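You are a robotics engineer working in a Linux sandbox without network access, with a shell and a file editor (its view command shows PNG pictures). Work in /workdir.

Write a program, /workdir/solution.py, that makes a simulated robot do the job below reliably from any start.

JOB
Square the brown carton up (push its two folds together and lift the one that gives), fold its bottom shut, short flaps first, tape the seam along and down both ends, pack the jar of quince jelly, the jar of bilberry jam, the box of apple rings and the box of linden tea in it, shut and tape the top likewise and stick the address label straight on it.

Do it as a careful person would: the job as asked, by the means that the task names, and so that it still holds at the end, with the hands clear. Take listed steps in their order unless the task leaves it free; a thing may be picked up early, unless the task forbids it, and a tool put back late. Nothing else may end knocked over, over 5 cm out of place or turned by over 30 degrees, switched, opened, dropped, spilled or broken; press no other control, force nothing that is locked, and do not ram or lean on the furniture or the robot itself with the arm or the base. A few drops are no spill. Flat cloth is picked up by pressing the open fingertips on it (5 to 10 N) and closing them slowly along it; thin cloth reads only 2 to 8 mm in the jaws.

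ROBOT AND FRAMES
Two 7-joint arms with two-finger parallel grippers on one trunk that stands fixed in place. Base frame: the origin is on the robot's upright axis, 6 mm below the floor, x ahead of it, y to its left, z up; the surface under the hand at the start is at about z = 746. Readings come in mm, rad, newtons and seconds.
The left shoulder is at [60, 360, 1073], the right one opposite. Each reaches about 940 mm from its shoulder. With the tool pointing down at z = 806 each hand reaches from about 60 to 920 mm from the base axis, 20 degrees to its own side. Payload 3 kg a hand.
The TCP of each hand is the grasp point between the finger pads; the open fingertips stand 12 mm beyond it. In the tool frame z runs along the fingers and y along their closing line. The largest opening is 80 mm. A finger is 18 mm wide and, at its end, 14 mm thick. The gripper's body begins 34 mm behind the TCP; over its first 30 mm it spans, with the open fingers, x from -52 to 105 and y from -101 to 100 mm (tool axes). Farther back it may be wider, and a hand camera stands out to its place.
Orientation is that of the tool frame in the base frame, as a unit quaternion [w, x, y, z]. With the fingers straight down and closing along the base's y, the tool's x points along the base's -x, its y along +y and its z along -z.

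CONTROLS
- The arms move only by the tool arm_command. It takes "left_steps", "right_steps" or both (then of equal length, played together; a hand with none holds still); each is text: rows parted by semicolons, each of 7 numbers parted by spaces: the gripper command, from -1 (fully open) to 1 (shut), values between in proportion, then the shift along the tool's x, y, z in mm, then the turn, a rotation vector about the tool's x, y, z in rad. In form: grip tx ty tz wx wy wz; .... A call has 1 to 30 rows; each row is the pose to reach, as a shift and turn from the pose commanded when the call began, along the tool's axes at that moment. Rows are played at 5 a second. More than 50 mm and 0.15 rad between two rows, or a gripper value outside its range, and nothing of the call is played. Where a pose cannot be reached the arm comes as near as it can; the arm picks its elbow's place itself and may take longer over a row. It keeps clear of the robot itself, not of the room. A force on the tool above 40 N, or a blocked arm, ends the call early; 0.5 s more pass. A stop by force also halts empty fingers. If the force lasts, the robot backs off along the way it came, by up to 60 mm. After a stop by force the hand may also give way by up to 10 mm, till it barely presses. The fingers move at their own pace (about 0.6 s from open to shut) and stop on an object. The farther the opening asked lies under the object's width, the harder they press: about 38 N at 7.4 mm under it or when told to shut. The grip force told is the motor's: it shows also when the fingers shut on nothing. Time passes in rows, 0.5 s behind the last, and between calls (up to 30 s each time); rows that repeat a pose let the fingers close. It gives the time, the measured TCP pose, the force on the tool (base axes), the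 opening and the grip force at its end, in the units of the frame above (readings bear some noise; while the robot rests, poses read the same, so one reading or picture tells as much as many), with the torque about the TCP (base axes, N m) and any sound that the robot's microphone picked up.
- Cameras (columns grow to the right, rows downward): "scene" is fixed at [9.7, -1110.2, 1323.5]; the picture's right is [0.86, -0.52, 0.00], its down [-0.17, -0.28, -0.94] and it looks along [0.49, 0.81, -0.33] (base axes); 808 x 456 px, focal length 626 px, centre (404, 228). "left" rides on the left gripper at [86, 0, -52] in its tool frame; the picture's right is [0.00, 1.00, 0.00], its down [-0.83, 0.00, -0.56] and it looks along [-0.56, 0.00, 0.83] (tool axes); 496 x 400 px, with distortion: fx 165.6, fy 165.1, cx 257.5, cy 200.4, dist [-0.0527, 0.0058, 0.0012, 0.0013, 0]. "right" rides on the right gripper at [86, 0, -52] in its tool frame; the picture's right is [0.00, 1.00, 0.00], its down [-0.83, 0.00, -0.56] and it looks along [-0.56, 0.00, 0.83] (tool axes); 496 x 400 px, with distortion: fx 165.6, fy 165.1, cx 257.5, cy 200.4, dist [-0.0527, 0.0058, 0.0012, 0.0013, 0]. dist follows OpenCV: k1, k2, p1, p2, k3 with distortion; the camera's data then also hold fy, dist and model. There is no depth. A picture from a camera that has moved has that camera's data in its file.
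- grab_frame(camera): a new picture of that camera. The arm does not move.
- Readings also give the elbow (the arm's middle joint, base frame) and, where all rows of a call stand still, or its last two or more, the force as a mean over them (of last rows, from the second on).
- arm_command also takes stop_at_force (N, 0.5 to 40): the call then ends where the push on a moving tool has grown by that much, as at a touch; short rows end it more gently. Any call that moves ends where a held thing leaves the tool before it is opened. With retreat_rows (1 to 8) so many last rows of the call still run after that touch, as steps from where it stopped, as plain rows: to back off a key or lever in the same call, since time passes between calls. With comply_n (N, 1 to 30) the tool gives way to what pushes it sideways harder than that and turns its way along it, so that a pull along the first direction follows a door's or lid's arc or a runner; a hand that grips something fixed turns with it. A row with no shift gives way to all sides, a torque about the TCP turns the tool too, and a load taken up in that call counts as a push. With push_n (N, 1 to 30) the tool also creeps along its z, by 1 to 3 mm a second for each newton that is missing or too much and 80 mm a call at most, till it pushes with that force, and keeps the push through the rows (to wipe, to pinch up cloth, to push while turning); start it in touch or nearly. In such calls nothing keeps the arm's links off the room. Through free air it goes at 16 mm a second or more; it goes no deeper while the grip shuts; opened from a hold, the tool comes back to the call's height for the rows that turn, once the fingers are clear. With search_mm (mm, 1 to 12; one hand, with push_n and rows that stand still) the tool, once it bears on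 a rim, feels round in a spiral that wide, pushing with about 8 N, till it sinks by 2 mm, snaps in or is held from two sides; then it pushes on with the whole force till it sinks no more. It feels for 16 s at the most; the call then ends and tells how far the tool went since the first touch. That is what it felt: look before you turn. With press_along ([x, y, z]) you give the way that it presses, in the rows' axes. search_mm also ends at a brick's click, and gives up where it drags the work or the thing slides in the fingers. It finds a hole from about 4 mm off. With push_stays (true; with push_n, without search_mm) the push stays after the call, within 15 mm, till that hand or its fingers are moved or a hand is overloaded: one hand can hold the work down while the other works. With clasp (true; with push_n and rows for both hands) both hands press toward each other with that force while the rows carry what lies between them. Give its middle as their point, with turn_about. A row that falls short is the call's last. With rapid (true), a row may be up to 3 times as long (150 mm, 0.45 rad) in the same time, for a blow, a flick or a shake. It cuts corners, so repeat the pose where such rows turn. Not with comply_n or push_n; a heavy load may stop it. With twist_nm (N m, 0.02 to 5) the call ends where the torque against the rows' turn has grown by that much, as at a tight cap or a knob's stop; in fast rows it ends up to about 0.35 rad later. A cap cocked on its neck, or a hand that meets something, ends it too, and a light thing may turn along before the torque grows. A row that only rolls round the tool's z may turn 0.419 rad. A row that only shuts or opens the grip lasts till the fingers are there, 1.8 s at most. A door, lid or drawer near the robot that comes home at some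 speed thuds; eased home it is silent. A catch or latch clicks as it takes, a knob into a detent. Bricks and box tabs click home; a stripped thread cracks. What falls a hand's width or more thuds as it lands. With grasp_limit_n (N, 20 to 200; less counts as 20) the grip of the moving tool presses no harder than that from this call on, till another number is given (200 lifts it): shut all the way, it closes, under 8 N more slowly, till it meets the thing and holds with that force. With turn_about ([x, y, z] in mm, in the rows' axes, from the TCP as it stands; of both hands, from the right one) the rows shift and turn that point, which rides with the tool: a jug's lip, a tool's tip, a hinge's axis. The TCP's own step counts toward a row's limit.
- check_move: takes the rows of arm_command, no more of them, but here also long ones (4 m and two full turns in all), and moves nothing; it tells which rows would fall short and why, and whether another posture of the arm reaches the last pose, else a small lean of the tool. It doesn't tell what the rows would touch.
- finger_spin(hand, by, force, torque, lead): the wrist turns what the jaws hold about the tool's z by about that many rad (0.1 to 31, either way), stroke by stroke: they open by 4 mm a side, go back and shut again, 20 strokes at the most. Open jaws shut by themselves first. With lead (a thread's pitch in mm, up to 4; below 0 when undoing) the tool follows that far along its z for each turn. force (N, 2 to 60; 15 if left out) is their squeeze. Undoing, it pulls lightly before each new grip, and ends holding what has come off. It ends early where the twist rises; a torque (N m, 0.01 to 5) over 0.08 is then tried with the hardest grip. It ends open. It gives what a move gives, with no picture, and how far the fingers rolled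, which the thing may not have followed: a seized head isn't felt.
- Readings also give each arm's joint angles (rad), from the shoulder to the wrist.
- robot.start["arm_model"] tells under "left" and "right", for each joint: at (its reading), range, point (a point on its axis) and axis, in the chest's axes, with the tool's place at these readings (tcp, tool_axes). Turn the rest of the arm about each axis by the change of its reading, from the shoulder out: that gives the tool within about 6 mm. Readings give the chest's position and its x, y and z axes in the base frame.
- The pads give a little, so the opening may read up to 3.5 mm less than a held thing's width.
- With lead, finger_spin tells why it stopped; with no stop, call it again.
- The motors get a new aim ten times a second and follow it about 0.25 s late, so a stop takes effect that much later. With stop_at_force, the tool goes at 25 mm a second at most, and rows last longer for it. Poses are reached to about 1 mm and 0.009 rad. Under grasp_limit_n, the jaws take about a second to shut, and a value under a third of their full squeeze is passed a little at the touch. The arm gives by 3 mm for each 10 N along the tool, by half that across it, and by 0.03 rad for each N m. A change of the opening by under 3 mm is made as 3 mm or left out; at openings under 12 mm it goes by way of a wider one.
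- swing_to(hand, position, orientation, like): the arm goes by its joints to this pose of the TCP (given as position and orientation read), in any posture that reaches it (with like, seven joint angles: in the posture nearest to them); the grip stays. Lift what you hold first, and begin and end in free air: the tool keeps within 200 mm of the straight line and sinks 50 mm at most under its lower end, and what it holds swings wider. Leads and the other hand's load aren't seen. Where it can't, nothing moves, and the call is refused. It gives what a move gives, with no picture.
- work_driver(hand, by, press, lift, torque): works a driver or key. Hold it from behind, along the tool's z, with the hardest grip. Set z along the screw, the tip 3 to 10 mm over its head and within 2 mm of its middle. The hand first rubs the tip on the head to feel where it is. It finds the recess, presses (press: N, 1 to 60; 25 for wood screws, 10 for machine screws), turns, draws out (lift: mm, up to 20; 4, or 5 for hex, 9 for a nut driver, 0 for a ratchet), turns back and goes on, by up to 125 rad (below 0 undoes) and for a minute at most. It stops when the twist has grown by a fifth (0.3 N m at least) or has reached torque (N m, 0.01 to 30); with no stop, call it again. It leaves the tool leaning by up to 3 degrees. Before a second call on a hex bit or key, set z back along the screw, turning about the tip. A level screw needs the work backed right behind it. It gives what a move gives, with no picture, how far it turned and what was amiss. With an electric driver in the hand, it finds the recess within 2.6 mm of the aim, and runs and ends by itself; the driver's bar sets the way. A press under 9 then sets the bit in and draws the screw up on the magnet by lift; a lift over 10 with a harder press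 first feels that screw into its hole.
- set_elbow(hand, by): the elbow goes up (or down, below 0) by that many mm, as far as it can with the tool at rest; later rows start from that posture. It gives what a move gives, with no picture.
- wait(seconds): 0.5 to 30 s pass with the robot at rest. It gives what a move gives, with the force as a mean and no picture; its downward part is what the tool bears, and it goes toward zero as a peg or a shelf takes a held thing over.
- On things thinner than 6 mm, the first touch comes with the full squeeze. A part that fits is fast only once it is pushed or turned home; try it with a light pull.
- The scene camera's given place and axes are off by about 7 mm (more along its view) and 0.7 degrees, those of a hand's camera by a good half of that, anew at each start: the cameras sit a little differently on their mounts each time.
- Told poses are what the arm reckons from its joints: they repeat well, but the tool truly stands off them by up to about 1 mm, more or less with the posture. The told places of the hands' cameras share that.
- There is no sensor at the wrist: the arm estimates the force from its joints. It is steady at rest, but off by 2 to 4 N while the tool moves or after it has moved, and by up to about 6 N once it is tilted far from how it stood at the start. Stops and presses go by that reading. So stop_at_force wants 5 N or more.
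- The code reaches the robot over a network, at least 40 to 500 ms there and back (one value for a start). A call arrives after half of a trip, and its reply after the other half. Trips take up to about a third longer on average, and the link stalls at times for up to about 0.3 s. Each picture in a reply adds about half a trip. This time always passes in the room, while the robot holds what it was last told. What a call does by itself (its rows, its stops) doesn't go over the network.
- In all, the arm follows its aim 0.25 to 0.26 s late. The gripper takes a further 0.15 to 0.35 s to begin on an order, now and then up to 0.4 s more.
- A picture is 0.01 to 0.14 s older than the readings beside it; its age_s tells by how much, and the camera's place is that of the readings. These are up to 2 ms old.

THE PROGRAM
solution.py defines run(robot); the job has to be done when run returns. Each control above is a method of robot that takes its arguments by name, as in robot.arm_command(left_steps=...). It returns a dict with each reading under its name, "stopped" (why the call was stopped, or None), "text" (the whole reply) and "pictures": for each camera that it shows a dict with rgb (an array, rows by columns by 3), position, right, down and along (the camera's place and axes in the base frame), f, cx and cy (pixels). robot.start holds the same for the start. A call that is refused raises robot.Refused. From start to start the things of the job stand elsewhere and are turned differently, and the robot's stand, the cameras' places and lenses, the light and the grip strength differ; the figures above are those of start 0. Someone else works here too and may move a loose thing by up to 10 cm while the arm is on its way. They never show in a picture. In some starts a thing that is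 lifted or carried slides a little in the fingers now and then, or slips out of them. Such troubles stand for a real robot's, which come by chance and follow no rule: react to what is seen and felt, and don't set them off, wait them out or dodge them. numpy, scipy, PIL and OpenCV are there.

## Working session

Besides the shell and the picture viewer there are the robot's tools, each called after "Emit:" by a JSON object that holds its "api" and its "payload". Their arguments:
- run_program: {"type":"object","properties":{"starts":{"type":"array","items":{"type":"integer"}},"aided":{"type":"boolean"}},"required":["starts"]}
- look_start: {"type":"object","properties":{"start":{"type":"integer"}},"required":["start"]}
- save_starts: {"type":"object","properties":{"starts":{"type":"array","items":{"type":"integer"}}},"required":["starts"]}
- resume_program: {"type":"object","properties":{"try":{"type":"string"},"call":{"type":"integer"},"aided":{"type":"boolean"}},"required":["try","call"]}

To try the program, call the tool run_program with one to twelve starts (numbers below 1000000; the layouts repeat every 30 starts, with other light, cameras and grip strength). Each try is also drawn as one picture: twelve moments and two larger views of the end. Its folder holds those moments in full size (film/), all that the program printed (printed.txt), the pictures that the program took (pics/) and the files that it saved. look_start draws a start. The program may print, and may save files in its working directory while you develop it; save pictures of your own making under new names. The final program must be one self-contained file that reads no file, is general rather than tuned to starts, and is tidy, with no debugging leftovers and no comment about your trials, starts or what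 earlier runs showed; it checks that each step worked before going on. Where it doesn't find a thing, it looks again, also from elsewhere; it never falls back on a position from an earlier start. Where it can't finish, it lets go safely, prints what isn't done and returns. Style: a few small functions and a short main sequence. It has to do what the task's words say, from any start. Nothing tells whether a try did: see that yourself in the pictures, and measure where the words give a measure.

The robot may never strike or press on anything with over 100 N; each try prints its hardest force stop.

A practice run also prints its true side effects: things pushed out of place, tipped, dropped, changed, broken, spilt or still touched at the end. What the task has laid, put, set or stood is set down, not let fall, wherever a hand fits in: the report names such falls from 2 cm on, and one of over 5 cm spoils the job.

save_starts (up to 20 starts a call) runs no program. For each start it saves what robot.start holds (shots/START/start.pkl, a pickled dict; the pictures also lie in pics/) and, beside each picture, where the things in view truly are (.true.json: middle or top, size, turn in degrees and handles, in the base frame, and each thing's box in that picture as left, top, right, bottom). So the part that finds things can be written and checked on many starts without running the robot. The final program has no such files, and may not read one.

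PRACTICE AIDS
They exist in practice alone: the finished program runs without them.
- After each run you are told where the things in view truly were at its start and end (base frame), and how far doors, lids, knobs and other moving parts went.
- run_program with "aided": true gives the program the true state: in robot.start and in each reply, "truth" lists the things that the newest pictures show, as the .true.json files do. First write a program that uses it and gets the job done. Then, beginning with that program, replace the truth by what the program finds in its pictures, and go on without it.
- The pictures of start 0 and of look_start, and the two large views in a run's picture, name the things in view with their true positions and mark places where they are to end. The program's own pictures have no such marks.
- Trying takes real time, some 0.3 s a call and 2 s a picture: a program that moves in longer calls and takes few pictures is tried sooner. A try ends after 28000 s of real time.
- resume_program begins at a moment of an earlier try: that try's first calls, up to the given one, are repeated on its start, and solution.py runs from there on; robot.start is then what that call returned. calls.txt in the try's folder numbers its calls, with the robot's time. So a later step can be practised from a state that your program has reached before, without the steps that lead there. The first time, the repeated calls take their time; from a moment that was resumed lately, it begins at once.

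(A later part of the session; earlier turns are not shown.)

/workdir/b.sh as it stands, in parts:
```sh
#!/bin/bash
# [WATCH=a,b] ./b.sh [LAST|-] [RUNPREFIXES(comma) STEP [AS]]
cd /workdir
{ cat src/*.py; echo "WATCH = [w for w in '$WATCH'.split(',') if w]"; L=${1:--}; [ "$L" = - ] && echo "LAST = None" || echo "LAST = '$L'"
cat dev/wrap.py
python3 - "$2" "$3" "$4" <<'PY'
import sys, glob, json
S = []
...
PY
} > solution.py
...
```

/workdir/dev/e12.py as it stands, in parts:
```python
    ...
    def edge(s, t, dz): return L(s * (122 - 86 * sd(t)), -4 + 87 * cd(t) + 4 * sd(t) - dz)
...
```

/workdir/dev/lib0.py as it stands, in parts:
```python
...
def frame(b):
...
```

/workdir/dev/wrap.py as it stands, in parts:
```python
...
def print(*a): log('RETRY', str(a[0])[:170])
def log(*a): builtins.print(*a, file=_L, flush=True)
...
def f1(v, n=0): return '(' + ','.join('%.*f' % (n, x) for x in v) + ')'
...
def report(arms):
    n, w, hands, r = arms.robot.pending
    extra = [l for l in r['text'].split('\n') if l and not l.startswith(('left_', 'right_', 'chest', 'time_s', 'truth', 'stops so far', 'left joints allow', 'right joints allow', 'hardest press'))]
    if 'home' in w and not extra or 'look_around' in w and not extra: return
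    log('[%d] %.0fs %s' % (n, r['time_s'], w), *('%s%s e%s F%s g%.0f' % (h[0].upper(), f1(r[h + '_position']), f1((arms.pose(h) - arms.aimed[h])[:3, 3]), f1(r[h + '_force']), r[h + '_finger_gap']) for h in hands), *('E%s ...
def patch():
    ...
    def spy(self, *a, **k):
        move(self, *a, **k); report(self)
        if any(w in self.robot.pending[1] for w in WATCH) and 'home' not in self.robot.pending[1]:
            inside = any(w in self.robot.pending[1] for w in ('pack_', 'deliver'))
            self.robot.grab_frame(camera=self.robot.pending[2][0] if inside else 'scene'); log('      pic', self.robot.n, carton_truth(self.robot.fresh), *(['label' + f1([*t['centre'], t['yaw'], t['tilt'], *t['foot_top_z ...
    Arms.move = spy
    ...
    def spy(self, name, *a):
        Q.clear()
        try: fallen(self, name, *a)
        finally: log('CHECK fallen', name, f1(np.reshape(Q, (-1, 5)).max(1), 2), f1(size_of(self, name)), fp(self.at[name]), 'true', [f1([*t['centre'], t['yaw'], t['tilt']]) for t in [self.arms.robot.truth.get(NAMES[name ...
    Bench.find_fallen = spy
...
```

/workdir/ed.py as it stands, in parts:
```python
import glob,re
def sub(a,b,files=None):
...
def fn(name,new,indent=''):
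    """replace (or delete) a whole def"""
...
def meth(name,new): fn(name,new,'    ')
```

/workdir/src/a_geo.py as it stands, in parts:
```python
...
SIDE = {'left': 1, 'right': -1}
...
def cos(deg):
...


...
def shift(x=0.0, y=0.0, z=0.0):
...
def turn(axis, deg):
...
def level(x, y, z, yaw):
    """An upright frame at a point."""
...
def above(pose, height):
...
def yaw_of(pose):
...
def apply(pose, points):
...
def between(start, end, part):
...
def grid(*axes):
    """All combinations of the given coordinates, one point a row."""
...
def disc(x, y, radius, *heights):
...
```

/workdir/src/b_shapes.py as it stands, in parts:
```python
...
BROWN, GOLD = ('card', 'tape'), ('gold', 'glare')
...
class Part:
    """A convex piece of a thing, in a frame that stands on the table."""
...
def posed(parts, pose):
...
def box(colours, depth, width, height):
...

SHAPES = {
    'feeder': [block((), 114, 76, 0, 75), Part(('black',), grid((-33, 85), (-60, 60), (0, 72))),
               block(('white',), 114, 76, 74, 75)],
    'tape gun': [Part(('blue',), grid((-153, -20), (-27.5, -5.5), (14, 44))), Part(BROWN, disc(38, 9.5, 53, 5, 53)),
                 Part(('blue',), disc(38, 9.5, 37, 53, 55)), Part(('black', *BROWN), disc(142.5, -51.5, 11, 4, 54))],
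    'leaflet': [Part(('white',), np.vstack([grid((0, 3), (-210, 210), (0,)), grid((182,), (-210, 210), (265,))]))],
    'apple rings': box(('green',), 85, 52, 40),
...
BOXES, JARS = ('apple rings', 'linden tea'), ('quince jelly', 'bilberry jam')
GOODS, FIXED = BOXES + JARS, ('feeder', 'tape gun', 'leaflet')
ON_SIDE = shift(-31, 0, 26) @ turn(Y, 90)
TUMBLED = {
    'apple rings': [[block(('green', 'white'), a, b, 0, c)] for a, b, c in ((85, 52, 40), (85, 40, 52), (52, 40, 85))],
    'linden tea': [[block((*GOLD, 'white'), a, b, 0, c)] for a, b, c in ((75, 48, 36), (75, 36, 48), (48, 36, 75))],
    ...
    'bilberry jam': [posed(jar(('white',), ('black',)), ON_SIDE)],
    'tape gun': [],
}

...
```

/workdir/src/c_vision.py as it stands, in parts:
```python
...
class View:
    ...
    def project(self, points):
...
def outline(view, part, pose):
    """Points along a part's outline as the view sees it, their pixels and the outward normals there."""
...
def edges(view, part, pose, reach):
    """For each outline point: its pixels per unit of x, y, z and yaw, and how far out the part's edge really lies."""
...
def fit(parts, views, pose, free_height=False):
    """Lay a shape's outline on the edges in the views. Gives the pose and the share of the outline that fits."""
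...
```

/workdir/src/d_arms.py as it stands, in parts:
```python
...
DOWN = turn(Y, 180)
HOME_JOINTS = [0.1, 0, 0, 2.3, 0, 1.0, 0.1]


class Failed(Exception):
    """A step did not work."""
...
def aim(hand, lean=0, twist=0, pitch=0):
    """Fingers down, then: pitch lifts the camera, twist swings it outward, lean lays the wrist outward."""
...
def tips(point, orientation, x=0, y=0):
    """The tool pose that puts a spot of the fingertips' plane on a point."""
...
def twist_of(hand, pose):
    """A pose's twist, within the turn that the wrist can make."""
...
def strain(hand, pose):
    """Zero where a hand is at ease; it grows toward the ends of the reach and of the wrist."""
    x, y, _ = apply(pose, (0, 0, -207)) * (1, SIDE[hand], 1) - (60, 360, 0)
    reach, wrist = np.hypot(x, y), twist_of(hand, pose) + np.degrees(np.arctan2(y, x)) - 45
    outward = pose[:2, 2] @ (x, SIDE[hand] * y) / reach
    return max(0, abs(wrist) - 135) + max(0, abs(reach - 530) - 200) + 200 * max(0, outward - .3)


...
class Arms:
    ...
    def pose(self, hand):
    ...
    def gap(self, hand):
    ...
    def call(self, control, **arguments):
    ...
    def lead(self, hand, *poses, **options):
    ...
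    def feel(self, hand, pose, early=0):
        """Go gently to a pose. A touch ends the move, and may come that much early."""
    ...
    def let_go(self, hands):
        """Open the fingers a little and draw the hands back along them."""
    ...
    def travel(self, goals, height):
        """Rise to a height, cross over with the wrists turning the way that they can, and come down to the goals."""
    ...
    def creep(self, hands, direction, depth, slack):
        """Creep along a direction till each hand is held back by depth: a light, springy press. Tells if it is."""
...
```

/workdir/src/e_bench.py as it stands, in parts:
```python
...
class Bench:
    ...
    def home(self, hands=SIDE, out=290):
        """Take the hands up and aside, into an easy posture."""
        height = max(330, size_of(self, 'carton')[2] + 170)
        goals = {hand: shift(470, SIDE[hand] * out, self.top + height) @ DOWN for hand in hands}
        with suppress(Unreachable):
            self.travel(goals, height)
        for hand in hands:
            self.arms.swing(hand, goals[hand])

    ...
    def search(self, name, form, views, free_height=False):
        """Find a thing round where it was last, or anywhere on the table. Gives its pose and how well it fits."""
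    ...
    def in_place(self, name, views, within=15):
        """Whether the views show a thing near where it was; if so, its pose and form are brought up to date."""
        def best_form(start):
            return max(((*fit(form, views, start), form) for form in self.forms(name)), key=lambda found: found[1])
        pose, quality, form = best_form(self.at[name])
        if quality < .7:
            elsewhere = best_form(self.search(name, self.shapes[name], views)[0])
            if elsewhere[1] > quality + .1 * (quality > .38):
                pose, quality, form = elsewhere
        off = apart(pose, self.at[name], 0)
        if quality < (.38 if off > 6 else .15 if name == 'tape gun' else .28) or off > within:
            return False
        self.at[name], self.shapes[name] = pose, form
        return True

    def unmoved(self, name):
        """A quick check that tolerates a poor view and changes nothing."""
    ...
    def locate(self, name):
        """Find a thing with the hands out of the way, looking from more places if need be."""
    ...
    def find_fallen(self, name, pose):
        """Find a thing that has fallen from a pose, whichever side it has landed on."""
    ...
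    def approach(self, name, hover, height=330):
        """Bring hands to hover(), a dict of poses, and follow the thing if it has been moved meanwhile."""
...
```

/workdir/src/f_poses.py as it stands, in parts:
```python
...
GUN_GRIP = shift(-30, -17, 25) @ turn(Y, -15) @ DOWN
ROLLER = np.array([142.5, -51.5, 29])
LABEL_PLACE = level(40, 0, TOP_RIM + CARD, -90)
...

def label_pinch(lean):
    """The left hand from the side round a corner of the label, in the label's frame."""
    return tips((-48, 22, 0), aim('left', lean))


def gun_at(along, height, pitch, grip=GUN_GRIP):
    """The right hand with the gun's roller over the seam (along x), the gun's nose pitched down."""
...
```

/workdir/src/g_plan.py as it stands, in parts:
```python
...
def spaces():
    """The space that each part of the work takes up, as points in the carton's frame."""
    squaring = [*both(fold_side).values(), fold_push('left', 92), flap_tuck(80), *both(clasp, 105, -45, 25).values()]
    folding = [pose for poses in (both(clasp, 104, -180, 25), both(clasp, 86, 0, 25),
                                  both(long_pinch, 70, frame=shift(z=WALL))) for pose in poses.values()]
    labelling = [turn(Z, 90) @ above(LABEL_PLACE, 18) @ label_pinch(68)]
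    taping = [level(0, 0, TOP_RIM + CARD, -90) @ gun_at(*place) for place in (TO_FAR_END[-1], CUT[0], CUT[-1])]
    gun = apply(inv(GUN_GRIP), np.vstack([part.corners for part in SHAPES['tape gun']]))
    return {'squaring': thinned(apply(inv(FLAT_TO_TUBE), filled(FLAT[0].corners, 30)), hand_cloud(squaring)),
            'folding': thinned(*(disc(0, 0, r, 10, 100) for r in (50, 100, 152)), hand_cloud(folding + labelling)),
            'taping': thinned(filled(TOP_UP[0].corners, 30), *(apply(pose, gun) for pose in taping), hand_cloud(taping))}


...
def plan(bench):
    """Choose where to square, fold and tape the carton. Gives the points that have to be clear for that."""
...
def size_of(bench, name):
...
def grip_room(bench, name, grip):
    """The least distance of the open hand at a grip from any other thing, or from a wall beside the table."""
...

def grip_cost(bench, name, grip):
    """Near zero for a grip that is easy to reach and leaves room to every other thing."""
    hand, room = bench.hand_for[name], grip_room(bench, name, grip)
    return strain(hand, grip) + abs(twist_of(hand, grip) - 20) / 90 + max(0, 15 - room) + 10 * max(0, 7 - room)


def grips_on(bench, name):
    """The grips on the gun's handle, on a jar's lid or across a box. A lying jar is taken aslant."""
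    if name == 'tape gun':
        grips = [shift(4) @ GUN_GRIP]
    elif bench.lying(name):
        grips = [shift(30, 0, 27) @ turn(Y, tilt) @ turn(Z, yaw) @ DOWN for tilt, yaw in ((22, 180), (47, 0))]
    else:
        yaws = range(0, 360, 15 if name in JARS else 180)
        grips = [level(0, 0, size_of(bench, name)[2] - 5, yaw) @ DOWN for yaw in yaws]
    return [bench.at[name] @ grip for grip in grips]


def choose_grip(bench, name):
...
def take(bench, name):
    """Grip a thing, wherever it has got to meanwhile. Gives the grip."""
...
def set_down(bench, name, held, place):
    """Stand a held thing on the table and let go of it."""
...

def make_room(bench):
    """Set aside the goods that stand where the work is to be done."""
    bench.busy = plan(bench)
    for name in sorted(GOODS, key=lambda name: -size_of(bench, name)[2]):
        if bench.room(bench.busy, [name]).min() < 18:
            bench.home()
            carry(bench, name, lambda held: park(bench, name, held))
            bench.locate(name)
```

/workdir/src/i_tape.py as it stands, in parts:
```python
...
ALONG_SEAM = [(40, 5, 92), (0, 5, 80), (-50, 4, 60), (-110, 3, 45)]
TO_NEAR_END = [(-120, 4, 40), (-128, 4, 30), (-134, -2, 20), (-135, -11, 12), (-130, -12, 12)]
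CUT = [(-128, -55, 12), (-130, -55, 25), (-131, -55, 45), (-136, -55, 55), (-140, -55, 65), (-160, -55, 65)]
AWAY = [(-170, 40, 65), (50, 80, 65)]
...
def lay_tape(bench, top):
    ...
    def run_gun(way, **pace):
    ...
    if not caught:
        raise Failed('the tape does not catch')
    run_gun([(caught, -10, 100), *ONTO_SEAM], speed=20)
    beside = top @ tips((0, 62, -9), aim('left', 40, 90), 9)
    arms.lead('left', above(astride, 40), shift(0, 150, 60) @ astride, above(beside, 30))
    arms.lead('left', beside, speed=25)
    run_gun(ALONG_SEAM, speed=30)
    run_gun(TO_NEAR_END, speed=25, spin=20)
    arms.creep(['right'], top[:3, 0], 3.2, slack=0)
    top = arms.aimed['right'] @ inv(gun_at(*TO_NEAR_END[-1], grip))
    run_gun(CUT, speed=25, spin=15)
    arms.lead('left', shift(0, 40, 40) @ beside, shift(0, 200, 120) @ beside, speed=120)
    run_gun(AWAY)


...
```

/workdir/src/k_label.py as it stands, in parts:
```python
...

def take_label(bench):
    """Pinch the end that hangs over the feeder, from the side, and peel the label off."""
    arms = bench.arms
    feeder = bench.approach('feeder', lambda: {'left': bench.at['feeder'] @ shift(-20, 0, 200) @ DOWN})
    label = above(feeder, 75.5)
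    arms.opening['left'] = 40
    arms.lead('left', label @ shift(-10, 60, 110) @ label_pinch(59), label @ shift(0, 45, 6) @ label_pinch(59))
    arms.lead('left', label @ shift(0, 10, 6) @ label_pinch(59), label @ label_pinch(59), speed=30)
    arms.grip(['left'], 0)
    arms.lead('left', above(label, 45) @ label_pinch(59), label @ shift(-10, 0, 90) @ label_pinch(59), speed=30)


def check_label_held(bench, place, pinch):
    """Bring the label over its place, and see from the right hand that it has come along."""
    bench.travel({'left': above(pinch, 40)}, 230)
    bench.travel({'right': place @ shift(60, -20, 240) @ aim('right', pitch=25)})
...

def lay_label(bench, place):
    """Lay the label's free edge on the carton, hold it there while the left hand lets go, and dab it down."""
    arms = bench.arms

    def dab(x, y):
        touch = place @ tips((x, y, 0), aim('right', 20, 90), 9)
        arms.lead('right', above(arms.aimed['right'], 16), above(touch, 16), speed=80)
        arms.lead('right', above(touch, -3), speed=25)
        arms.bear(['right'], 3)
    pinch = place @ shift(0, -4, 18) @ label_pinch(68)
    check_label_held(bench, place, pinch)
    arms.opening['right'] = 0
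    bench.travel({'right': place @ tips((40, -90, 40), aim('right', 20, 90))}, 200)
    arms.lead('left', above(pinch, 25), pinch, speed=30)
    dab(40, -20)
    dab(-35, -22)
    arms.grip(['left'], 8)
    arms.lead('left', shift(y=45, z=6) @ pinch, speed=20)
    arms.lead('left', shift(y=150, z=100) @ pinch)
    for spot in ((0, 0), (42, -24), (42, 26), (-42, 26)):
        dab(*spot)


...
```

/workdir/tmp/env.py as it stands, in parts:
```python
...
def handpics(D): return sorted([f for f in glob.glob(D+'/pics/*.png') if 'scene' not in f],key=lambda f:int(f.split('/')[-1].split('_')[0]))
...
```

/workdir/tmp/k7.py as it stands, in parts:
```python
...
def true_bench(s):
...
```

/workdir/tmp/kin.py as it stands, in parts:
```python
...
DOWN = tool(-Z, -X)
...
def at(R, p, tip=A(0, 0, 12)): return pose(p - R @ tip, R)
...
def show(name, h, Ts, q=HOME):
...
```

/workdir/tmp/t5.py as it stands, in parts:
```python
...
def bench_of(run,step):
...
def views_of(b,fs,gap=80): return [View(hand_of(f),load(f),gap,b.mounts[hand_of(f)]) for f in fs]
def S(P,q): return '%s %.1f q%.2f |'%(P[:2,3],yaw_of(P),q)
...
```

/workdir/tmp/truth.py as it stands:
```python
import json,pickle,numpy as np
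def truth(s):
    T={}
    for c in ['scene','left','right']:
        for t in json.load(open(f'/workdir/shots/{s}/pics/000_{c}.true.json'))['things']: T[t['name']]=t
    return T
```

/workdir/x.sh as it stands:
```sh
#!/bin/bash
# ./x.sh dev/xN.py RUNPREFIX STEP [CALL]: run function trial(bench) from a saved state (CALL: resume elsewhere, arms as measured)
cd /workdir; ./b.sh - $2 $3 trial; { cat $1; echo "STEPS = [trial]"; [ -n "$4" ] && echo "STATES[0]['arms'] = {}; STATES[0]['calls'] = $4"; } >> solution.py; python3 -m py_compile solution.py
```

View /workdir/tmp/m.png

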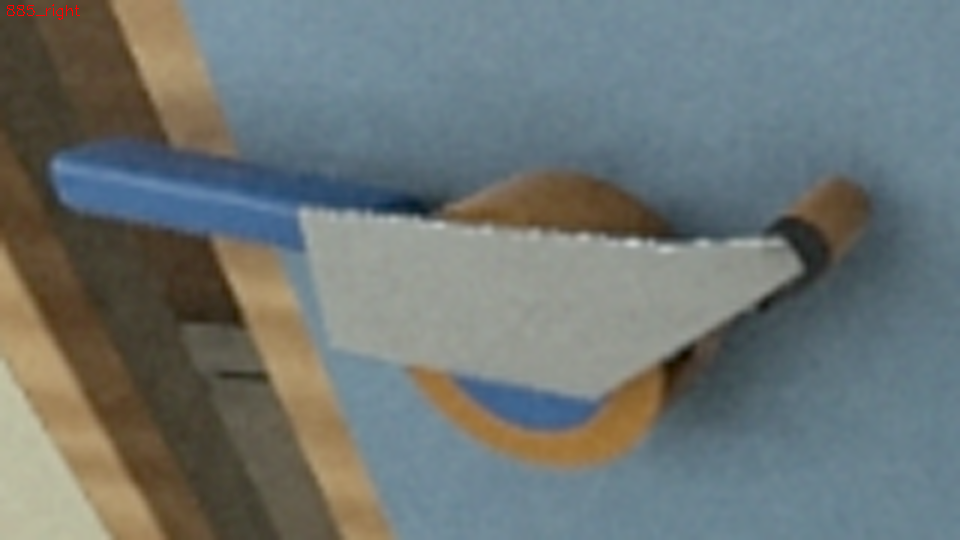

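```bash
cd /workdir/tmp && cat > f1.py <<'E'
from t5 import *
b=bench_of('075_start52','tape_top')
v=views_of(b,['/workdir/runs/075_start52/pics/885_right.png'])[0]
G=level(539,-553,768,79)@turn(X,180)@shift(z=-29)
def bp(u,w,z):
    r=cv2.undistortPoints(np.array([[[70+u/6-.5,125+w/6-.5]]],float),v.lens,v.dist)[0,0]; d=v.pose[:3,:3]@(*r,1); p=v.pose[:3,3]+d*(z-v.pose[2,3])/d[2]; return apply(inv(G),p)
print(b.top)
for p in ((298,208),(328,345),(600,402),(805,270),(785,238)): print(bp(*p,768+29))
for p in ((52,168),(62,205),(298,250)): print(bp(*p,768+15))
FL=shift(z=57)@turn(X,180)
plate=Part(('white',),np.array([(x,y,z) for x,y in ((-42,-30),(-42,22),(58,25),(144,-45),(138,-57)) for z in (0,3)]))
forms={'up':SHAPES['tape gun'],'flip':posed([*SHAPES['tape gun'][:2],SHAPES['tape gun'][3],plate],FL),'flip-noplate':posed([*SHAPES['tape gun'][:2],SHAPES['tape gun'][3]],FL)}
for run,rng in (('075_start52',(570,606)),('075_start21',(520,556)),('075_start35',(460,500))):
    b=bench_of(run,'tape_top'); fs=[f for f in handpics('/workdir/runs/'+run) if 'right' in f and rng[0]<int(f.split('/')[-1][:3])<rng[1]]; print([f[-13:-10] for f in fs]); 
    if not fs: continue
    vs=views_of(b,fs)
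    for n,f in forms.items(): print(run,n,S(*b.search('tape gun',f,vs)))
E
python3 f1.py; grep -E "^ +\[(5[0-9][0-9])\] in_place tape" ../runs/075_start21/log.txt | head -3; ls ../runs/075_start21/pics | wc -l; grep -c grab ../runs/075_start21/calls.txt
```

```text
739.5769487491889
[-35.8 -36.    0. ]
[-38.5  19.3   0. ]
[64.  25.3  0. ]
[141.8 -44.7   0. ]
[134.8 -55.4   0. ]
[-138.3  -28.9   14. ]
[-140.1  -14.3   14. ]
[-51.7 -11.4  14. ]
['574', '577', '582', '584', '596', '599', '602', '605']
075_start52 up [ 614.9 -444.5] -3.9 q0.24 |
075_start52 flip [ 441.8 -432.3] 175.8 q0.13 |
075_start52 flip-noplate [ 452.8 -433.7] 176.1 q0.19 |
['523', '526', '531', '533', '544', '547', '550', '553']
075_start21 up [ 513.9 -444.8] 1.3 q0.26 |
075_start21 flip [ 874.5 -298.9] 156.3 q0.09 |
075_start21 flip-noplate [ 342.1 -448.6] -178.5 q0.32 |
['468', '472', '477', '479', '490', '493', '496', '499']
075_start35 up [ 665.6 -370.4] 12.5 q0.29 |
075_start35 flip [ 621.1 -512. ] 31.0 q0.13 |
075_start35 flip-noplate [ 620.  -410.5] 18.3 q0.25 |
   [531] in_place tape gun False (.02,.23) (515.6,-442.7,2.0) true (422,-516,760,119,176)
   [536] in_place tape gun False (.01,.28) (515.6,-442.7,2.0) true (419,-518,760,119,176)
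   [557] in_place tape gun False (.01,.17) (515.6,-442.7,2.0) true None
370
182
```

```bash
cd /workdir/tmp && cat >> t5.py <<'E'
def pics_at(run,lo,hi,hand=''):
    """pictures of calls lo..hi"""
    D='/workdir/runs/'+run; n=[int(l.split()[0]) for l in open(D+'/calls.txt') if 'grab_frame' in l]
    fs=sorted([f for f in glob.glob(D+'/pics/*.png') if '/000_' not in f],key=lambda f:int(f.split('/')[-1].split('_')[0]))
    return [f for c,f in zip(n[::-1],fs[::-1]) if lo<=c<=hi and hand in f and 'scene' not in f][::-1]
E
cat > f1.py <<'E'
from t5 import *
FL=shift(z=57)@turn(X,180)
plate=Part(('white',),np.array([(x,y,z) for x,y in ((-39,-33),(-39,21),(63,25),(143,-45),(137,-56)) for z in (0,3)]))
g=SHAPES['tape gun']
forms={'up':g,'flip':posed([g[0],g[1],g[3],plate],FL),'flip-nocol':posed([g[0],g[1],g[3],Part((),plate.corners)],FL)}
for run,rng in (('075_start52',(540,562)),('075_start21',(489,511)),('075_start35',(436,459))):
    b=bench_of(run,'tape_top'); vs=views_of(b,pics_at(run,*rng,'right'))
    print(run,len(vs),*[n+S(*b.search('tape gun',f,vs)) for n,f in forms.items()])
E
python3 f1.py; sed -n '/^def stencil/,/^def scan/p' ../src/c_vision.py
```

```text
075_start52 7 up[ 601.2 -536.7] 138.0 q0.33 | flip[ 549.8 -553.3] 77.6 q0.50 | flip-nocol[ 549.4 -553.5] 77.5 q0.45 |
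075_start21 7 up[ 457.4 -464.2] 177.3 q0.16 | flip[ 433.  -506.9] 122.6 q0.34 | flip-nocol[ 434.  -505.7] 122.4 q0.26 |
075_start35 7 up[ 636.6 -438.5] 41.3 q0.81 | flip[ 627.  -384.2] -19.5 q0.36 | flip-nocol[ 627.  -384.3] -19.5 q0.45 |
def stencil(parts, index, yaw, cell):
    """A kernel that answers to a part seen from above: its colour inside, other colours around it."""
    size = int(max(norm(part.corners[:, :2], axis=1).max() for part in parts) / cell) + 6
    inside = np.zeros((2 * size + 1,) * 2, np.uint8)
    for k, part in enumerate(parts[index:]):
        corners = apply(turn(Z, yaw), part.corners)[:, 1::-1] / cell + size
        cv2.fillConvexPoly(inside, cv2.convexHull(corners.round().astype(np.int32)), int(k == 0))
    around = cv2.dilate(inside, np.ones((9, 9))) - cv2.dilate(inside, np.ones((3, 3)))
    return inside / inside.sum() - around / around.sum()


def scan(parts, views, centre, reach, allowed, cell=4):
```

```bash
cd /workdir/tmp && cat > f2.py <<'E'
from t5 import *
FL=shift(z=57)@turn(X,180)
pc=np.array([(x,y,z) for x,y in ((-39,-33),(-39,21),(63,25),(143,-45),(137,-56)) for z in (0,3)])
g=SHAPES['tape gun']; ims=[]
for run,rng,P in (('075_start52',(540,562),(550,-553,78)),('075_start21',(489,511),(433,-507,122)),('075_start52',(577,581),(550,-553,78))):
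    b=bench_of(run,'tape_top'); vs=views_of(b,pics_at(run,*rng,'right')); P0=level(*P[:2],b.top,P[2])
    for cols in (('white',),('white','black')):
      for zz in (55,57,59):
        f=posed([g[0],g[1],g[3],Part(cols,pc)],shift(z=zz)@turn(X,180)); P,q=fit(f,vs,P0)
        print(run,cols,zz,S(P,q),[np.mean(abs(np.vstack([edges(v,p,P,5) for v in vs])[:,4])<1.5).round(2) for p in f])
    k=0
    for v in vs:
        c=v.project(apply(P,(0,0,29)))
        if not(60<c[0]<436 and 20<c[1]<280) or k>2: continue
        k+=1; im=cv2.resize(v.rgb[...,::-1],None,fx=3,fy=3,interpolation=cv2.INTER_CUBIC)
        for p in f:
            for u in outline(v,p,P)[1]: cv2.circle(im,tuple((u*3+1).round().astype(int).tolist()),1,(0,0,255),-1)
        ims.append(cv2.getRectSubPix(im,(480,330),tuple((c*3).tolist())))
ims+=[ims[0]*0]*(-len(ims)%3)
cv2.imwrite('m.png',np.vstack([np.hstack(ims[i:i+3]) for i in range(0,len(ims),3)]))
E
python3 f2.py | sed 's/np.float64//g'
```

```text
075_start52 ('white',) 55 [ 550.6 -553.5] 77.7 q0.49 | [(0.21), (0.45), (0.55), (0.67)]
075_start52 ('white',) 57 [ 549.9 -553.3] 77.6 q0.50 | [(0.26), (0.46), (0.54), (0.62)]
075_start52 ('white',) 59 [ 549.2 -553.2] 77.6 q0.50 | [(0.27), (0.49), (0.59), (0.54)]
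075_start52 ('white', 'black') 55 [ 550.6 -553.5] 77.7 q0.49 | [(0.21), (0.44), (0.55), (0.64)]
075_start52 ('white', 'black') 57 [ 549.8 -553.3] 77.5 q0.48 | [(0.27), (0.46), (0.53), (0.59)]
075_start52 ('white', 'black') 59 [ 549.3 -553.2] 77.6 q0.49 | [(0.27), (0.48), (0.58), (0.51)]
075_start21 ('white',) 55 [ 431.9 -507.4] 122.8 q0.33 | [(0.11), (0.42), (0.1), (0.63)]
075_start21 ('white',) 57 [ 433.3 -506.9] 122.7 q0.34 | [(0.14), (0.53), (0.09), (0.57)]
075_start21 ('white',) 59 [ 433.7 -505.7] 123.0 q0.35 | [(0.14), (0.53), (0.09), (0.56)]
075_start21 ('white', 'black') 55 [ 432.8 -506.9] 122.0 q0.32 | [(0.1), (0.53), (0.11), (0.51)]
075_start21 ('white', 'black') 57 [ 433.6 -506.1] 122.3 q0.33 | [(0.14), (0.52), (0.1), (0.49)]
075_start21 ('white', 'black') 59 [ 434.1 -505.2] 122.8 q0.32 | [(0.15), (0.51), (0.09), (0.49)]
075_start52 ('white',) 55 [ 549.5 -554.7] 77.5 q0.40 | [(0.26), (0.42), (0.44), (0.39)]
075_start52 ('white',) 57 [ 548.3 -554.8] 77.1 q0.42 | [(0.17), (0.53), (0.44), (0.44)]
075_start52 ('white',) 59 [ 547.9 -555.1] 76.8 q0.42 | [(0.15), (0.58), (0.46), (0.42)]
075_start52 ('white', 'black') 55 [ 549.5 -554.6] 77.5 q0.40 | [(0.26), (0.43), (0.45), (0.39)]
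075_start52 ('white', 'black') 57 [ 548.3 -554.7] 77.1 q0.41 | [(0.17), (0.52), (0.44), (0.41)]
075_start52 ('white', 'black') 59 [ 547.9 -555.1] 76.8 q0.41 | [(0.15), (0.56), (0.45), (0.38)]
```

View /workdir/tmp/m.png

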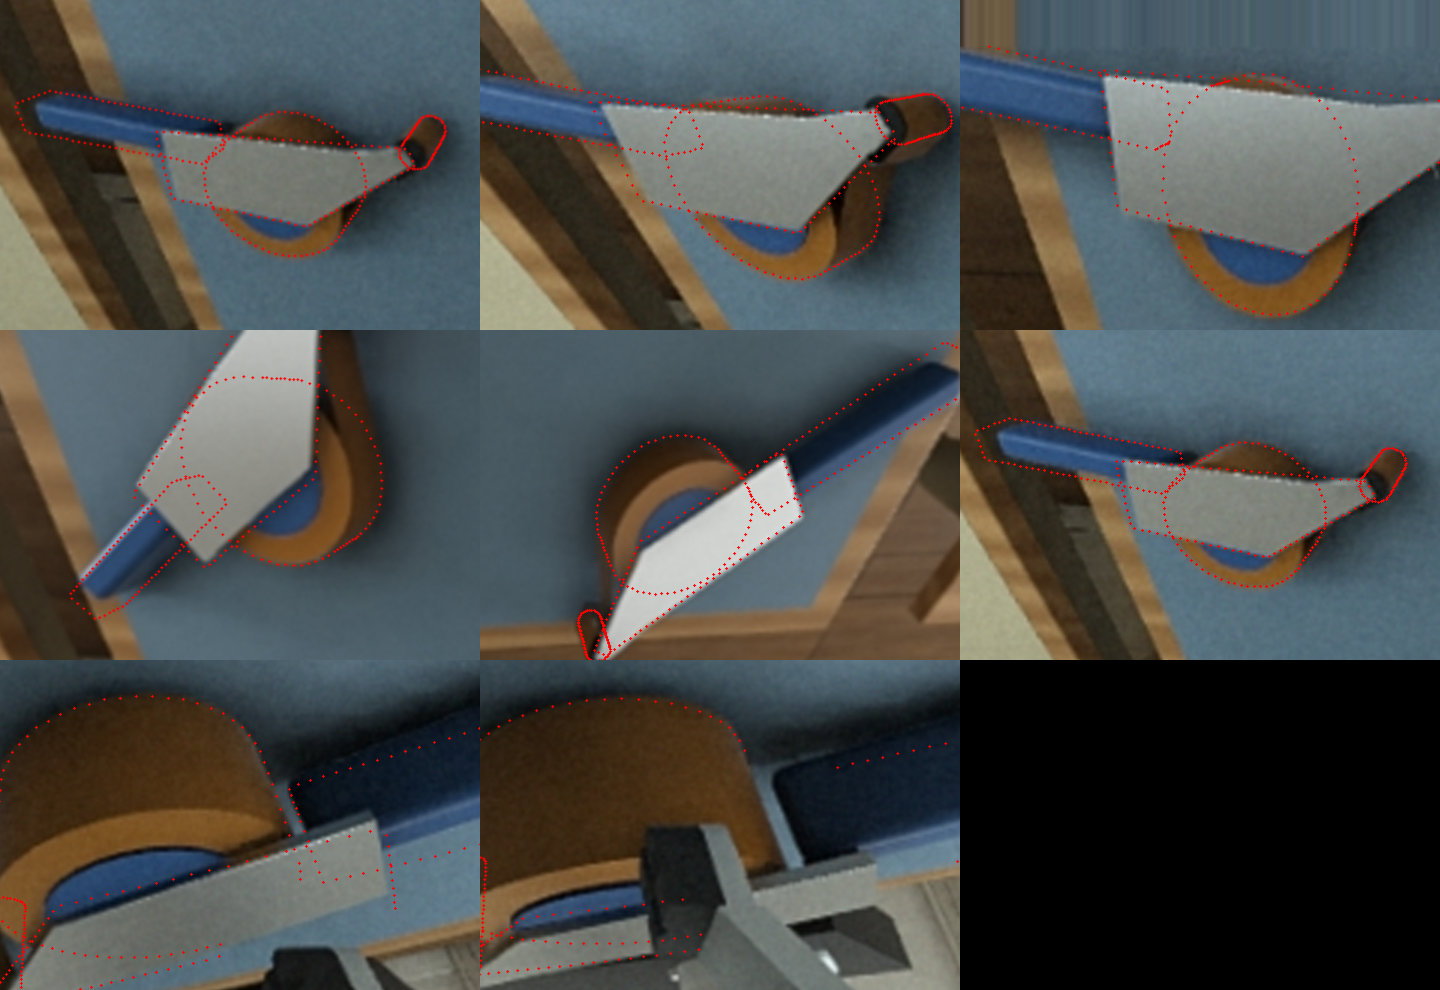

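```bash
cd /workdir/tmp && cat > f3.py <<'E'
from t5 import *
g=SHAPES['tape gun']; D=[]
for run,rng,P in (('075_start52',(540,562),(550,-553,78)),('075_start21',(489,511),(433,-507,122)),('075_start52',(577,581),(550,-553,78))):
    b=bench_of(run,'tape_top'); D.append((views_of(b,pics_at(run,*rng,'right')),level(*P[:2],b.top,P[2])))
def mk(p):
    pc=np.array([(x,y,z) for x,y in ((p[3],p[4]),(p[3],p[5]),(p[6],p[7]),(143,-45),(137,-56)) for z in (0,3)])
    return posed([g[0],g[1],g[3],Part(('white',),pc)],shift(z=p[0])@turn(Y,p[1])@turn(X,180+p[2])@shift(z=-29))
def sc(p): return [fit(mk(p),vs,P)[1] for vs,P in D]
p=np.array([27,-3,0,-35,-31,21,63,25.]); best=sum(sc(p))
for it in range(4):
  for i in range(8):
    for d in (1,-1):
      q=p.copy(); q[i]+=d*(1 if i<3 else 2); s=sum(sc(q))
      if s>best: best,p=s,q
print(p,sc(p),[S(*fit(mk(p),vs,P)) for vs,P in D])
E
python3 f3.py | sed 's/np.float64//g'
```

```text
[ 27.  -4.  -1. -39. -31.  21.  63.  21.] [(0.592), (0.4420103092783505), (0.543757292882147)] ['[ 551.1 -552.9] 78.4 q0.59 |', '[ 431.8 -505.7] 120.0 q0.44 |', '[ 548.6 -555.6] 77.1 q0.54 |']
```

```bash
cd /workdir && python3 - <<'E'
from ed import *
sub("""ON_SIDE = shift(-31, 0, 26) @ turn(Y, 90)
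""","""ON_SIDE = shift(-31, 0, 26) @ turn(Y, 90)
UPSIDE_DOWN = shift(z=27) @ turn(Y, -4) @ turn(X, 180) @ shift(z=-29)
""")
sub("""    'tape gun': [],
""","""    'tape gun': [posed([HANDLE, ROLL, NOSE, SIDE_PLATE], UPSIDE_DOWN)],
""")
sub("""    'tape gun': [Part(('blue',), grid((-153, -20), (-27.5, -5.5), (14, 44))), Part(BROWN, disc(38, 9.5, 53, 5, 53)),
                 Part(('blue',), disc(38, 9.5, 37, 53, 55)), Part(('black', *BROWN), disc(142.5, -51.5, 11, 4, 54))],
""","""    'tape gun': [HANDLE, ROLL, HUB, NOSE],
""")
sub("""SHAPES = {
""","""HANDLE = Part(('blue',), grid((-153, -20), (-27.5, -5.5), (14, 44)))
ROLL, HUB = Part(BROWN, disc(38, 9.5, 53, 5, 53)), Part(('blue',), disc(38, 9.5, 37, 53, 55))
NOSE = Part(('black', *BROWN), disc(142.5, -51.5, 11, 4, 54))
SIDE_PLATE = Part(('white',), np.array([(x, y, z) for x, y in ((-39, -31), (-39, 21), (63, 22), (143, -45), (137, -56))
                                        for z in (0, 3)]))
SHAPES = {
""")
fn('eased','''
def stretch(hand, pose):
    """How far the wrist is from the shoulder."""
    x, y, z = apply(pose, WRIST) - SHOULDERS[hand]
    return np.hypot(np.hypot(x, y) - 88, z)


def eased(hand, pose):
    """A hand that points down is tilted about the TCP where its elbow would have to fold or stretch fully."""
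    for _ in range(3 if pose[2, 2] < -.8 else 0):
        x, y, _ = apply(pose, WRIST) - SHOULDERS[hand]
        outward = np.clip(stretch(hand, pose), 228, 700) - stretch(hand, pose)
        pose = pose @ turn(np.array([-y, x, 0]) / np.hypot(x, y) @ pose[:3, :3], outward / 3.6)
    return pose
''')
sub("""HOME_JOINTS = [0.1, 0, 0, 2.3, 0, 1.0, 0.1]
""","""HOME_JOINTS = [0.1, 0, 0, 2.3, 0, 1.0, 0.1]
SHOULDERS, WRIST = {'left': (60, 360, 1073), 'right': (60, -360, 1073)}, (0, 0, -207)
""")
sub("x, y, _ = apply(pose, (0, 0, -207)) * (1, SIDE[hand], 1) - (60, 360, 0)","x, y, _ = (apply(pose, WRIST) - SHOULDERS[hand]) * (1, SIDE[hand], 1)")
meth('lying','''
    def overturned(self, name):
        return name not in BOXES and self.shapes[name] is not SHAPES[name]
''')
sub("""        self.at[name], self.shapes[name] = pose, form

    def overturned""","""        self.at[name], self.shapes[name] = pose, form
        self.home()

    def overturned""")
sub("""        with suppress(Unreachable):
            self.travel(goals, height)
""","""        if 'left forearm leant' in self.arms.reply['text']:
            self.arms.call('set_elbow', hand='left', by=300)
        with suppress(Unreachable):
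            self.travel(goals, height)
""")
fn('grip_cost','''
def grip_cost(bench, name, grip):
    """Near zero for a grip that is easy to reach, shuts level and leaves room to every other thing."""
    hand, room = bench.hand_for[name], grip_room(bench, name, grip)
    return (strain(hand, grip) + abs(twist_of(hand, grip) - 20) / 90 + 50 * abs(grip[2, 1])
            + max(0, 15 - room) + 10 * max(0, 7 - room))
''')
fn('grips_on','''
def grips_on(bench, name):
    """The grips on the gun's handle, on a jar's lid or across a box. A lying jar is taken aslant."""
    if name == 'tape gun':
        grips = [UPSIDE_DOWN @ BEHIND_PLATE if bench.overturned(name) else shift(4) @ GUN_GRIP]
    elif bench.overturned(name):
        grips = [shift(30, 0, 27) @ turn(Y, tilt) @ turn(Z, yaw) @ DOWN for tilt, yaw in ((22, 180), (47, 0))]
    else:
        yaws = range(0, 360, 15 if name in JARS else 180)
        grips = [level(0, 0, size_of(bench, name)[2] - 5, yaw) @ DOWN for yaw in yaws]
    return [eased(bench.hand_for[name], bench.at[name] @ grip) for grip in grips]
''')
sub("""ROLLER = np""","""BEHIND_PLATE = shift(-53, -17, 27) @ turn(Y, 20)
ROLLER = np""")
fn('park','')
fn('carry','''
def parking_place(bench, name, held):
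    """A place for a held thing near by, well on the table and out of the way."""
    start = bench.at[name]
    places = grid(range(280, 960, 20), SIDE[bench.hand_for[name]] * np.arange(0, 700, 20), (bench.top,))
    others, inset = bench.room(places + Z * 10, set(bench.at) - {name}), bench.inset(places)
    reach = norm((places - SHOULDERS[bench.hand_for[name]])[:, :2], axis=1)
    cost = (4 * np.maximum(0, 75 - KDTree(bench.busy).query(places + Z * 45)[0]) + np.maximum(0, 85 - others)
            + 4 * np.maximum(0, 40 - inset) + np.maximum(0, 150 - inset) / 4 + np.maximum(0, reach - 720)
            + norm(places - start[:3, 3], axis=1) / 30)
    options = [(cost[i] + abs(spin) / 40, level(*places[i], yaw_of(start) + spin))
               for i in np.argsort(cost)[:80:2] for spin in range(-180, 180, 30)]
    return min(options, key=lambda option: option[0] + 2 * grip_cost(bench, name, option[1] @ inv(held)))[1]


def turn_gun_over(bench, held):
    """Hang the gun in the left hand, which spins it half round, and take it back. Gives its new pose in the hand."""
    arms, spots = bench.arms, grid(range(360, 641, 20), range(-260, -79, 20), (bench.top + 60,))
    ease = [bench.room(spots, set(bench.at) - {'tape gun'}), bench.inset(spots),
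            940 - norm(spots - SHOULDERS['left'], axis=1)]
    x, y, _ = spots[np.min(ease, 0).argmax()]
    axes = [level(x, y, bench.top + 200, yaw) for yaw in (30, -60, -150)]
    left = [axis @ level(0, 0, 135, -90) @ DOWN for axis in axes]
    after, _, before = (axis @ turn(Y, 90) @ turn(X, 90) @ shift(0, 17, -29) for axis in axes)
    give, regrip = before @ inv(held), after @ shift(-6) @ GUN_GRIP
    bench.travel({'right': give, 'left': above(left[0], 120)}, 400)
    arms.lead('left', above(left[1], 80), above(left[2], 60))
    arms.feel('left', left[2])
    hand_over(arms, 'right', 'left')
    arms.lead('right', *(between(give @ shift(z=-140), regrip @ shift(z=-140), part) for part in (0, .5, 1)))
    arms.lead('left', left[1], left[0], spin=30)
    arms.opening['right'] = 42
    arms.lead('right', above(regrip, 16) @ shift(z=-50), speed=100)
    arms.lead('right', above(regrip, 16), speed=25)
    arms.grip(['right'], 30)
    arms.lead('right', regrip, speed=25)
    hand_over(arms, 'left', 'right')
    bench.home(['left'])
    return inv(regrip) @ after


def hand_over(arms, giver, taker):
    arms.grip([taker], 0)
    if abs(arms.gap(taker) - arms.gap(giver)) > 6:
        arms.let_go([taker])
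        raise Failed(f'the {taker} hand has no hold')
    arms.let_go([giver])


def carry(bench, name, use=None):
    """Pick a thing up for use(held), with held its pose in the hand, or else to set it aside. The gun is put back.

    What slips is fetched again, and what had to be taken askew is set down for a fresh grip before it is used.
    """
    arms, hand, origin = bench.arms, bench.hand_for[name], None
    for _ in range(7):
        grip = take(bench, name)
        held = inv(grip) @ bench.at[name]
        origin = bench.at[name] if origin is None else origin
        try:
            arms.lead(hand, above(grip, 100), speed=100)
            if bench.overturned(name):
                held = held @ ON_SIDE if name in JARS else turn_gun_over(bench, held @ UPSIDE_DOWN)
                bench.shapes[name] = SHAPES[name]
            elif use and name not in GOODS:
                use(held)
                use = None
            elif use and held[2, 2] < -cos(3):
                return use(held)
            set_down(bench, name, held, parking_place(bench, name, held) if name in GOODS else origin)
            if not use:
                return
        except Slipped:
            arms.opening = dict.fromkeys(SIDE, 80)
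            bench.find_fallen(name, arms.pose(hand) @ held)
        except Failed:
            bench.home()
            set_down(bench, name, held, origin)
            raise
    raise Failed(f'the {name} keeps slipping')
''')
fn('make_room','''
def make_room(bench):
    """Set aside the goods that stand where the work is to be done, or nearly out of reach."""
    bench.busy = plan(bench)
    for name in sorted(GOODS, key=lambda name: -size_of(bench, name)[2]):
        if bench.room(bench.busy, [name]).min() < 18 or stretch(bench.hand_for[name], choose_grip(bench, name)) > 680:
            bench.home()
            carry(bench, name)
            bench.locate(name)
''')
sub("TO_NEAR_END = [(-120, 4, 40), (-128, 4, 30), (-134, -2, 20), (-135, -11, 12), (-130, -12, 12)]","TO_NEAR_END = [(-120, 4, 40), (-128, 4, 30), (-137, -1, 20), (-139, -12, 12), (-136, -16, 12)]")
sub("""    arms.creep(['right'], top[:3, 0], 3.2, slack=0)
    top = arms.aimed['right'] @ inv(gun_at(*TO_NEAR_END[-1], grip))
    run_gun(CUT, speed=25, spin=15)
    arms.lead('left', shift(0, 40, 40) @ beside, shift(0, 200, 120) @ beside, speed=120)
    run_gun(AWAY)
""","""    arms.creep(['right'], top[:3, 0], 2, slack=8)
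    top = arms.aimed['right'] @ inv(gun_at(*ON_NEAR_END, grip))
    run_gun(CUT, speed=25, spin=15)
    run_gun(AWAY[:1], speed=100)
    arms.lead('left', above(beside, 35), top @ shift(0, 190, 130) @ aim('left', 0, 45), speed=120)
    run_gun(AWAY[1:])
""")
sub("CUT = [","ON_NEAR_END = (-131.5, -16, 12)\nCUT = [")
fn('label_pinch','''
def label_pinch(swivel=0, tilt=0):
    """The left hand from the side round a corner of the label, in the label's frame. A tilt dips the free edge."""
    return tips((-48, 22, 0), turn(X, -tilt) @ turn(Z, swivel) @ aim('left', 59))
''')
sub("@ label_pinch(68)]","@ label_pinch(tilt=9)]")
fn('take_label','''
def take_label(bench):
    """Pinch the end that hangs over the feeder, from the side, and peel the label off. Gives the hand's swivel."""
    arms = bench.arms
    feeder = bench.approach('feeder', lambda: {'left': bench.at['feeder'] @ shift(-20, 0, 200) @ DOWN})
    label = above(feeder, 75.5)
    swivel = next((angle for angle in range(0, 50, 5) if stretch('left', label @ label_pinch(angle)) < 680), 50)
    pinch = label_pinch(swivel)
    arms.opening['left'] = 40
    arms.lead('left', label @ shift(-10, 60, 110) @ pinch, label @ shift(0, 45, 6) @ pinch)
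    arms.lead('left', label @ shift(0, 10, 6) @ pinch, label @ pinch, speed=30)
    arms.grip(['left'], 0)
    arms.lead('left', above(label, 45) @ pinch, label @ shift(-10, 0, 90) @ pinch, speed=30)
    return swivel
''')
sub("def lay_label(bench, place):","def lay_label(bench, place, swivel):")
sub("shift(0, -4, 18) @ label_pinch(68)","shift(0, -4, 18) @ label_pinch(swivel, 9)")
sub("""    take_label(bench)
    lay_label(bench, place)
""","""    lay_label(bench, place, take_label(bench))
""")
E
cd tmp && cat > k12.py <<'E'
from k7 import *
import kin
print(np.abs(label_pinch(0,9)-tips((-48,22,0),aim('left',68))).max())
for s in range(30):
    b=true_bench(s); l=above(b.at['feeder'],75.5); print(s,b.at['feeder'][:2,3],round(yaw_of(l)),[round(stretch('left',l@label_pinch(a))) for a in (0,10,20,30)],end=' | ' if s%2==0 else '\n')
for x,y in ((420,-200),(560,-150),(620,-140),(400,-100)):
    top=745
    axes = [level(x, y, top + 200, yaw) for yaw in (30, -60, -150)]
    left = [axis @ level(0, 0, 135, -90) @ DOWN for axis in axes]
    after, _, before = (axis @ turn(Y, 90) @ turn(X, 90) @ shift(0, 17, -29) for axis in axes)
    give, regrip = before @ BEHIND_PLATE, after @ shift(-6) @ GUN_GRIP
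    print(x,y,round(940-norm(np.array((x,y,top+60))-SHOULDERS['left'])),'stretch',round(stretch('left',left[0])),'twist',twist_of('right',give),twist_of('right',regrip),twist_of('right',between(give,regrip,.5)))
    np.set_printoptions(precision=2)
    if x in (420,620): kin.show('L','left',left); kin.show('R','right',[give]+[between(give @ shift(z=-140), regrip @ shift(z=-140), part) for part in (0, .5, 1)]+[regrip])
E
python3 k12.py
```

```text
2.6645352591003757e-15
0 [699. 223.] 2 [519, 487, 457, 428] | 1 [606. 296.] 5 [437, 406, 376, 347]
2 [675. 151.] 23 [424, 398, 377, 361] | 3 [650. 348.] 9 [475, 444, 413, 383]
4 [673. 248.] 31 [407, 381, 360, 344] | 5 [751. 377.] 31 [504, 474, 448, 425]
6 [730. 309.] 5 [555, 523, 492, 462] | 7 [686. 355.] 7 [520, 488, 457, 427]
8 [703. 247.] -25 [622, 594, 565, 533] | 9 [713. 178.] -2 [542, 511, 480, 451]
10 [738. 176.] -27 [659, 630, 599, 567] | 11 [726. 256.] -22 [639, 611, 580, 549]
12 [676. 232.] 10 [475, 444, 415, 389] | 13 [742. 166.] 18 [504, 476, 451, 430]
14 [747. 255.] 30 [476, 449, 426, 409] | 15 [746. 316.] -15 [643, 614, 583, 552]
16 [785. 201.] -17 [670, 640, 608, 576] | 17 [628. 380.] 32 [392, 363, 336, 314]
18 [591. 269.] 5 [415, 384, 354, 326] | 19 [614. 296.] 2 [456, 425, 395, 365]
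20 [623. 318.] 8 [451, 421, 390, 362] | 21 [672. 272.] -5 [530, 499, 468, 438]
22 [705. 192.] 26 [444, 418, 396, 380] | 23 [517. 383.] -15 [459, 434, 408, 380]
24 [499. 383.] -29 [482, 462, 439, 413] | 25 [687. 307.] -27 [625, 599, 571, 541]
26 [561. 247.] 2 [394, 363, 334, 305] | 27 [673. 325.] -43 [666, 646, 622, 596]
28 [580. 324.] -11 [476, 448, 418, 388] | 29 [806. 325.] -22 [727, 699, 669, 638]
420 -200 222 stretch 616 twist 120.0 -59.999999999999986 31.83321031599891
L l e0.000 m1.35@2 [ 0.7   0.38  0.36  1.56 -0.14  1.23  0.03] elb [ 186.  216. 1338.] wr [ 379. -122. 1287.]
L l e0.000 m1.31@2 [ 0.53  0.41  0.57  1.55 -0.23  1.24 -1.48] elb [ 202.  225. 1335.] wr [ 383. -120. 1287.]
L l e0.000 m0.66@7 [ 0.36  0.48  0.8   1.55 -0.35  1.27 -2.98] elb [ 223.  236. 1328.] wr [ 389. -118. 1287.]
R r e0.000 m0.63@4 [ 0.43  0.06 -0.47  2.41  0.94  1.64 -2.59] elb [ 159. -355. 1384.] wr [ 465. -371. 1139.]
R r e0.000 m0.96@4 [ 0.28  0.22 -0.58  2.07  0.82  1.94 -2.6 ] elb [ 203. -366. 1367.] wr [ 532. -484. 1188.]
R r e0.000 m1.00@4 [ 0.37  0.31 -0.68  2.04  0.84  2.02 -1.1 ] elb [ 226. -351. 1354.] wr [ 547. -482. 1169.]
R r e0.000 m0.98@4 [ 0.5   0.4  -0.84  2.05  0.93  2.07  0.41] elb [ 241. -331. 1343.] wr [ 545. -486. 1149.]
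R r e0.000 m0.65@4 [ 0.74  0.19 -0.79  2.39  1.03  1.75  0.46] elb [ 185. -325. 1373.] wr [ 474. -371. 1111.]
560 -150 177 stretch 662 twist 120.0 -59.999999999999986 31.83321031599891
620 -140 143 stretch 696 twist 120.0 -59.999999999999986 31.83321031599891
L l e0.000 m0.87@4 [ 0.59  0.74  0.24  0.97 -0.16  1.45 -0.26] elb [ 274.  192. 1253.] wr [ 558.  -77. 1287.]
L l e0.000 m0.86@4 [ 0.47  0.77  0.46  0.97 -0.32  1.47 -1.77] elb [ 286.  203. 1249.] wr [ 562.  -74. 1287.]
L l e0.000 m0.37@7 [ 0.37  0.82  0.68  0.96 -0.48  1.5  -3.28] elb [ 298.  213. 1242.] wr [ 566.  -70. 1287.]
R r e0.000 m1.16@2 [ 0.07  0.57 -0.01  1.66  1.02  1.7  -2.35] elb [ 299. -344. 1295.] wr [ 653. -323. 1127.]
R r e0.000 m0.98@2 [-0.09  0.75 -0.05  1.24  0.97  1.98 -2.25] elb [ 334. -390. 1248.] wr [ 715. -442. 1168.]
R r e0.000 m0.90@2 [-0.01  0.83 -0.19  1.16  1.05  2.08 -0.7 ] elb [ 348. -379. 1227.] wr [ 727. -442. 1149.]
R r e0.000 m0.89@2 [ 0.06  0.84 -0.31  1.22  1.16  2.1   0.83] elb [ 349. -368. 1225.] wr [ 722. -446. 1129.]
R r e0.000 m1.08@2 [ 0.28  0.65 -0.28  1.64  1.18  1.84  0.72] elb [ 310. -312. 1278.] wr [ 659. -324. 1098.]
400 -100 308 stretch 529 twist 120.0 -59.999999999999986 31.83321031599891
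```

```bash
cd /workdir && python3 - <<'E'
from ed import *
sub("""    arms.lead('right', *(between(give @ shift(z=-140), regrip @ shift(z=-140), part) for part in (0, .5, 1)))
""","""    arms.lead('right', give @ shift(z=-140), give @ level(0, 0, -140, 90), regrip @ shift(z=-140))
""")
sub("shift(-53, -17, 27)","shift(-49, -17, 27)")
sub("""    swivel = next((angle for angle in range(0, 50, 5) if stretch('left', label @ label_pinch(angle)) < 680), 50)
    pinch = label_pinch(swivel)
    arms.opening['left'] = 40
    arms.lead('left', label @ shift(-10, 60, 110) @ pinch, label @ shift(0, 45, 6) @ pinch)
""","""    beside = label @ shift(0, 45, 6)
    swivel = next((angle for angle in range(0, 50, 5) if stretch('left', beside @ label_pinch(angle)) < 695), 50)
    pinch = label_pinch(swivel)
    arms.opening['left'] = 40
    arms.lead('left', beside @ shift(-20, 5, 100) @ pinch, beside @ pinch)
""")
sub("log('CHECK fallen', name, f1(np.reshape(Q, (-1, 5)).max(1), 2)","log('CHECK fallen', name, f1(np.reshape(Q, (-1, 5)).max(1), 2), self.overturned(name)")
sub("f1((arms.pose(h) - arms.aimed[h])[:3, 3]),","f1((arms.pose(h) - arms.aimed[h])[:3, 3], int('lay_tape>creep' in w)),")
sub("*(n[:3] + f1(","*(['gun' + f1([*t['centre'], t['yaw'], t['tilt']]) for t in [self.robot.fresh.get('blue tape gun')] if t and 'over' in self.robot.pending[1]]), *(n[:3] + f1(")
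E
cat > dev/x21.py <<'E'
def trial(bench):
    bench.at['carton'] = bench.spots['taping']
    bench.arms.opening = dict.fromkeys(SIDE, 80)
    origin = bench.at['tape gun']
    bench.find_fallen('tape gun', origin)
    carry(bench, 'tape gun')
    bench.locate('tape gun')
E
WATCH=turn_gun_over,hand_over ./x.sh dev/x21.py 075_start21 tape_top 488
```

```text
resume 075_start21 450
```

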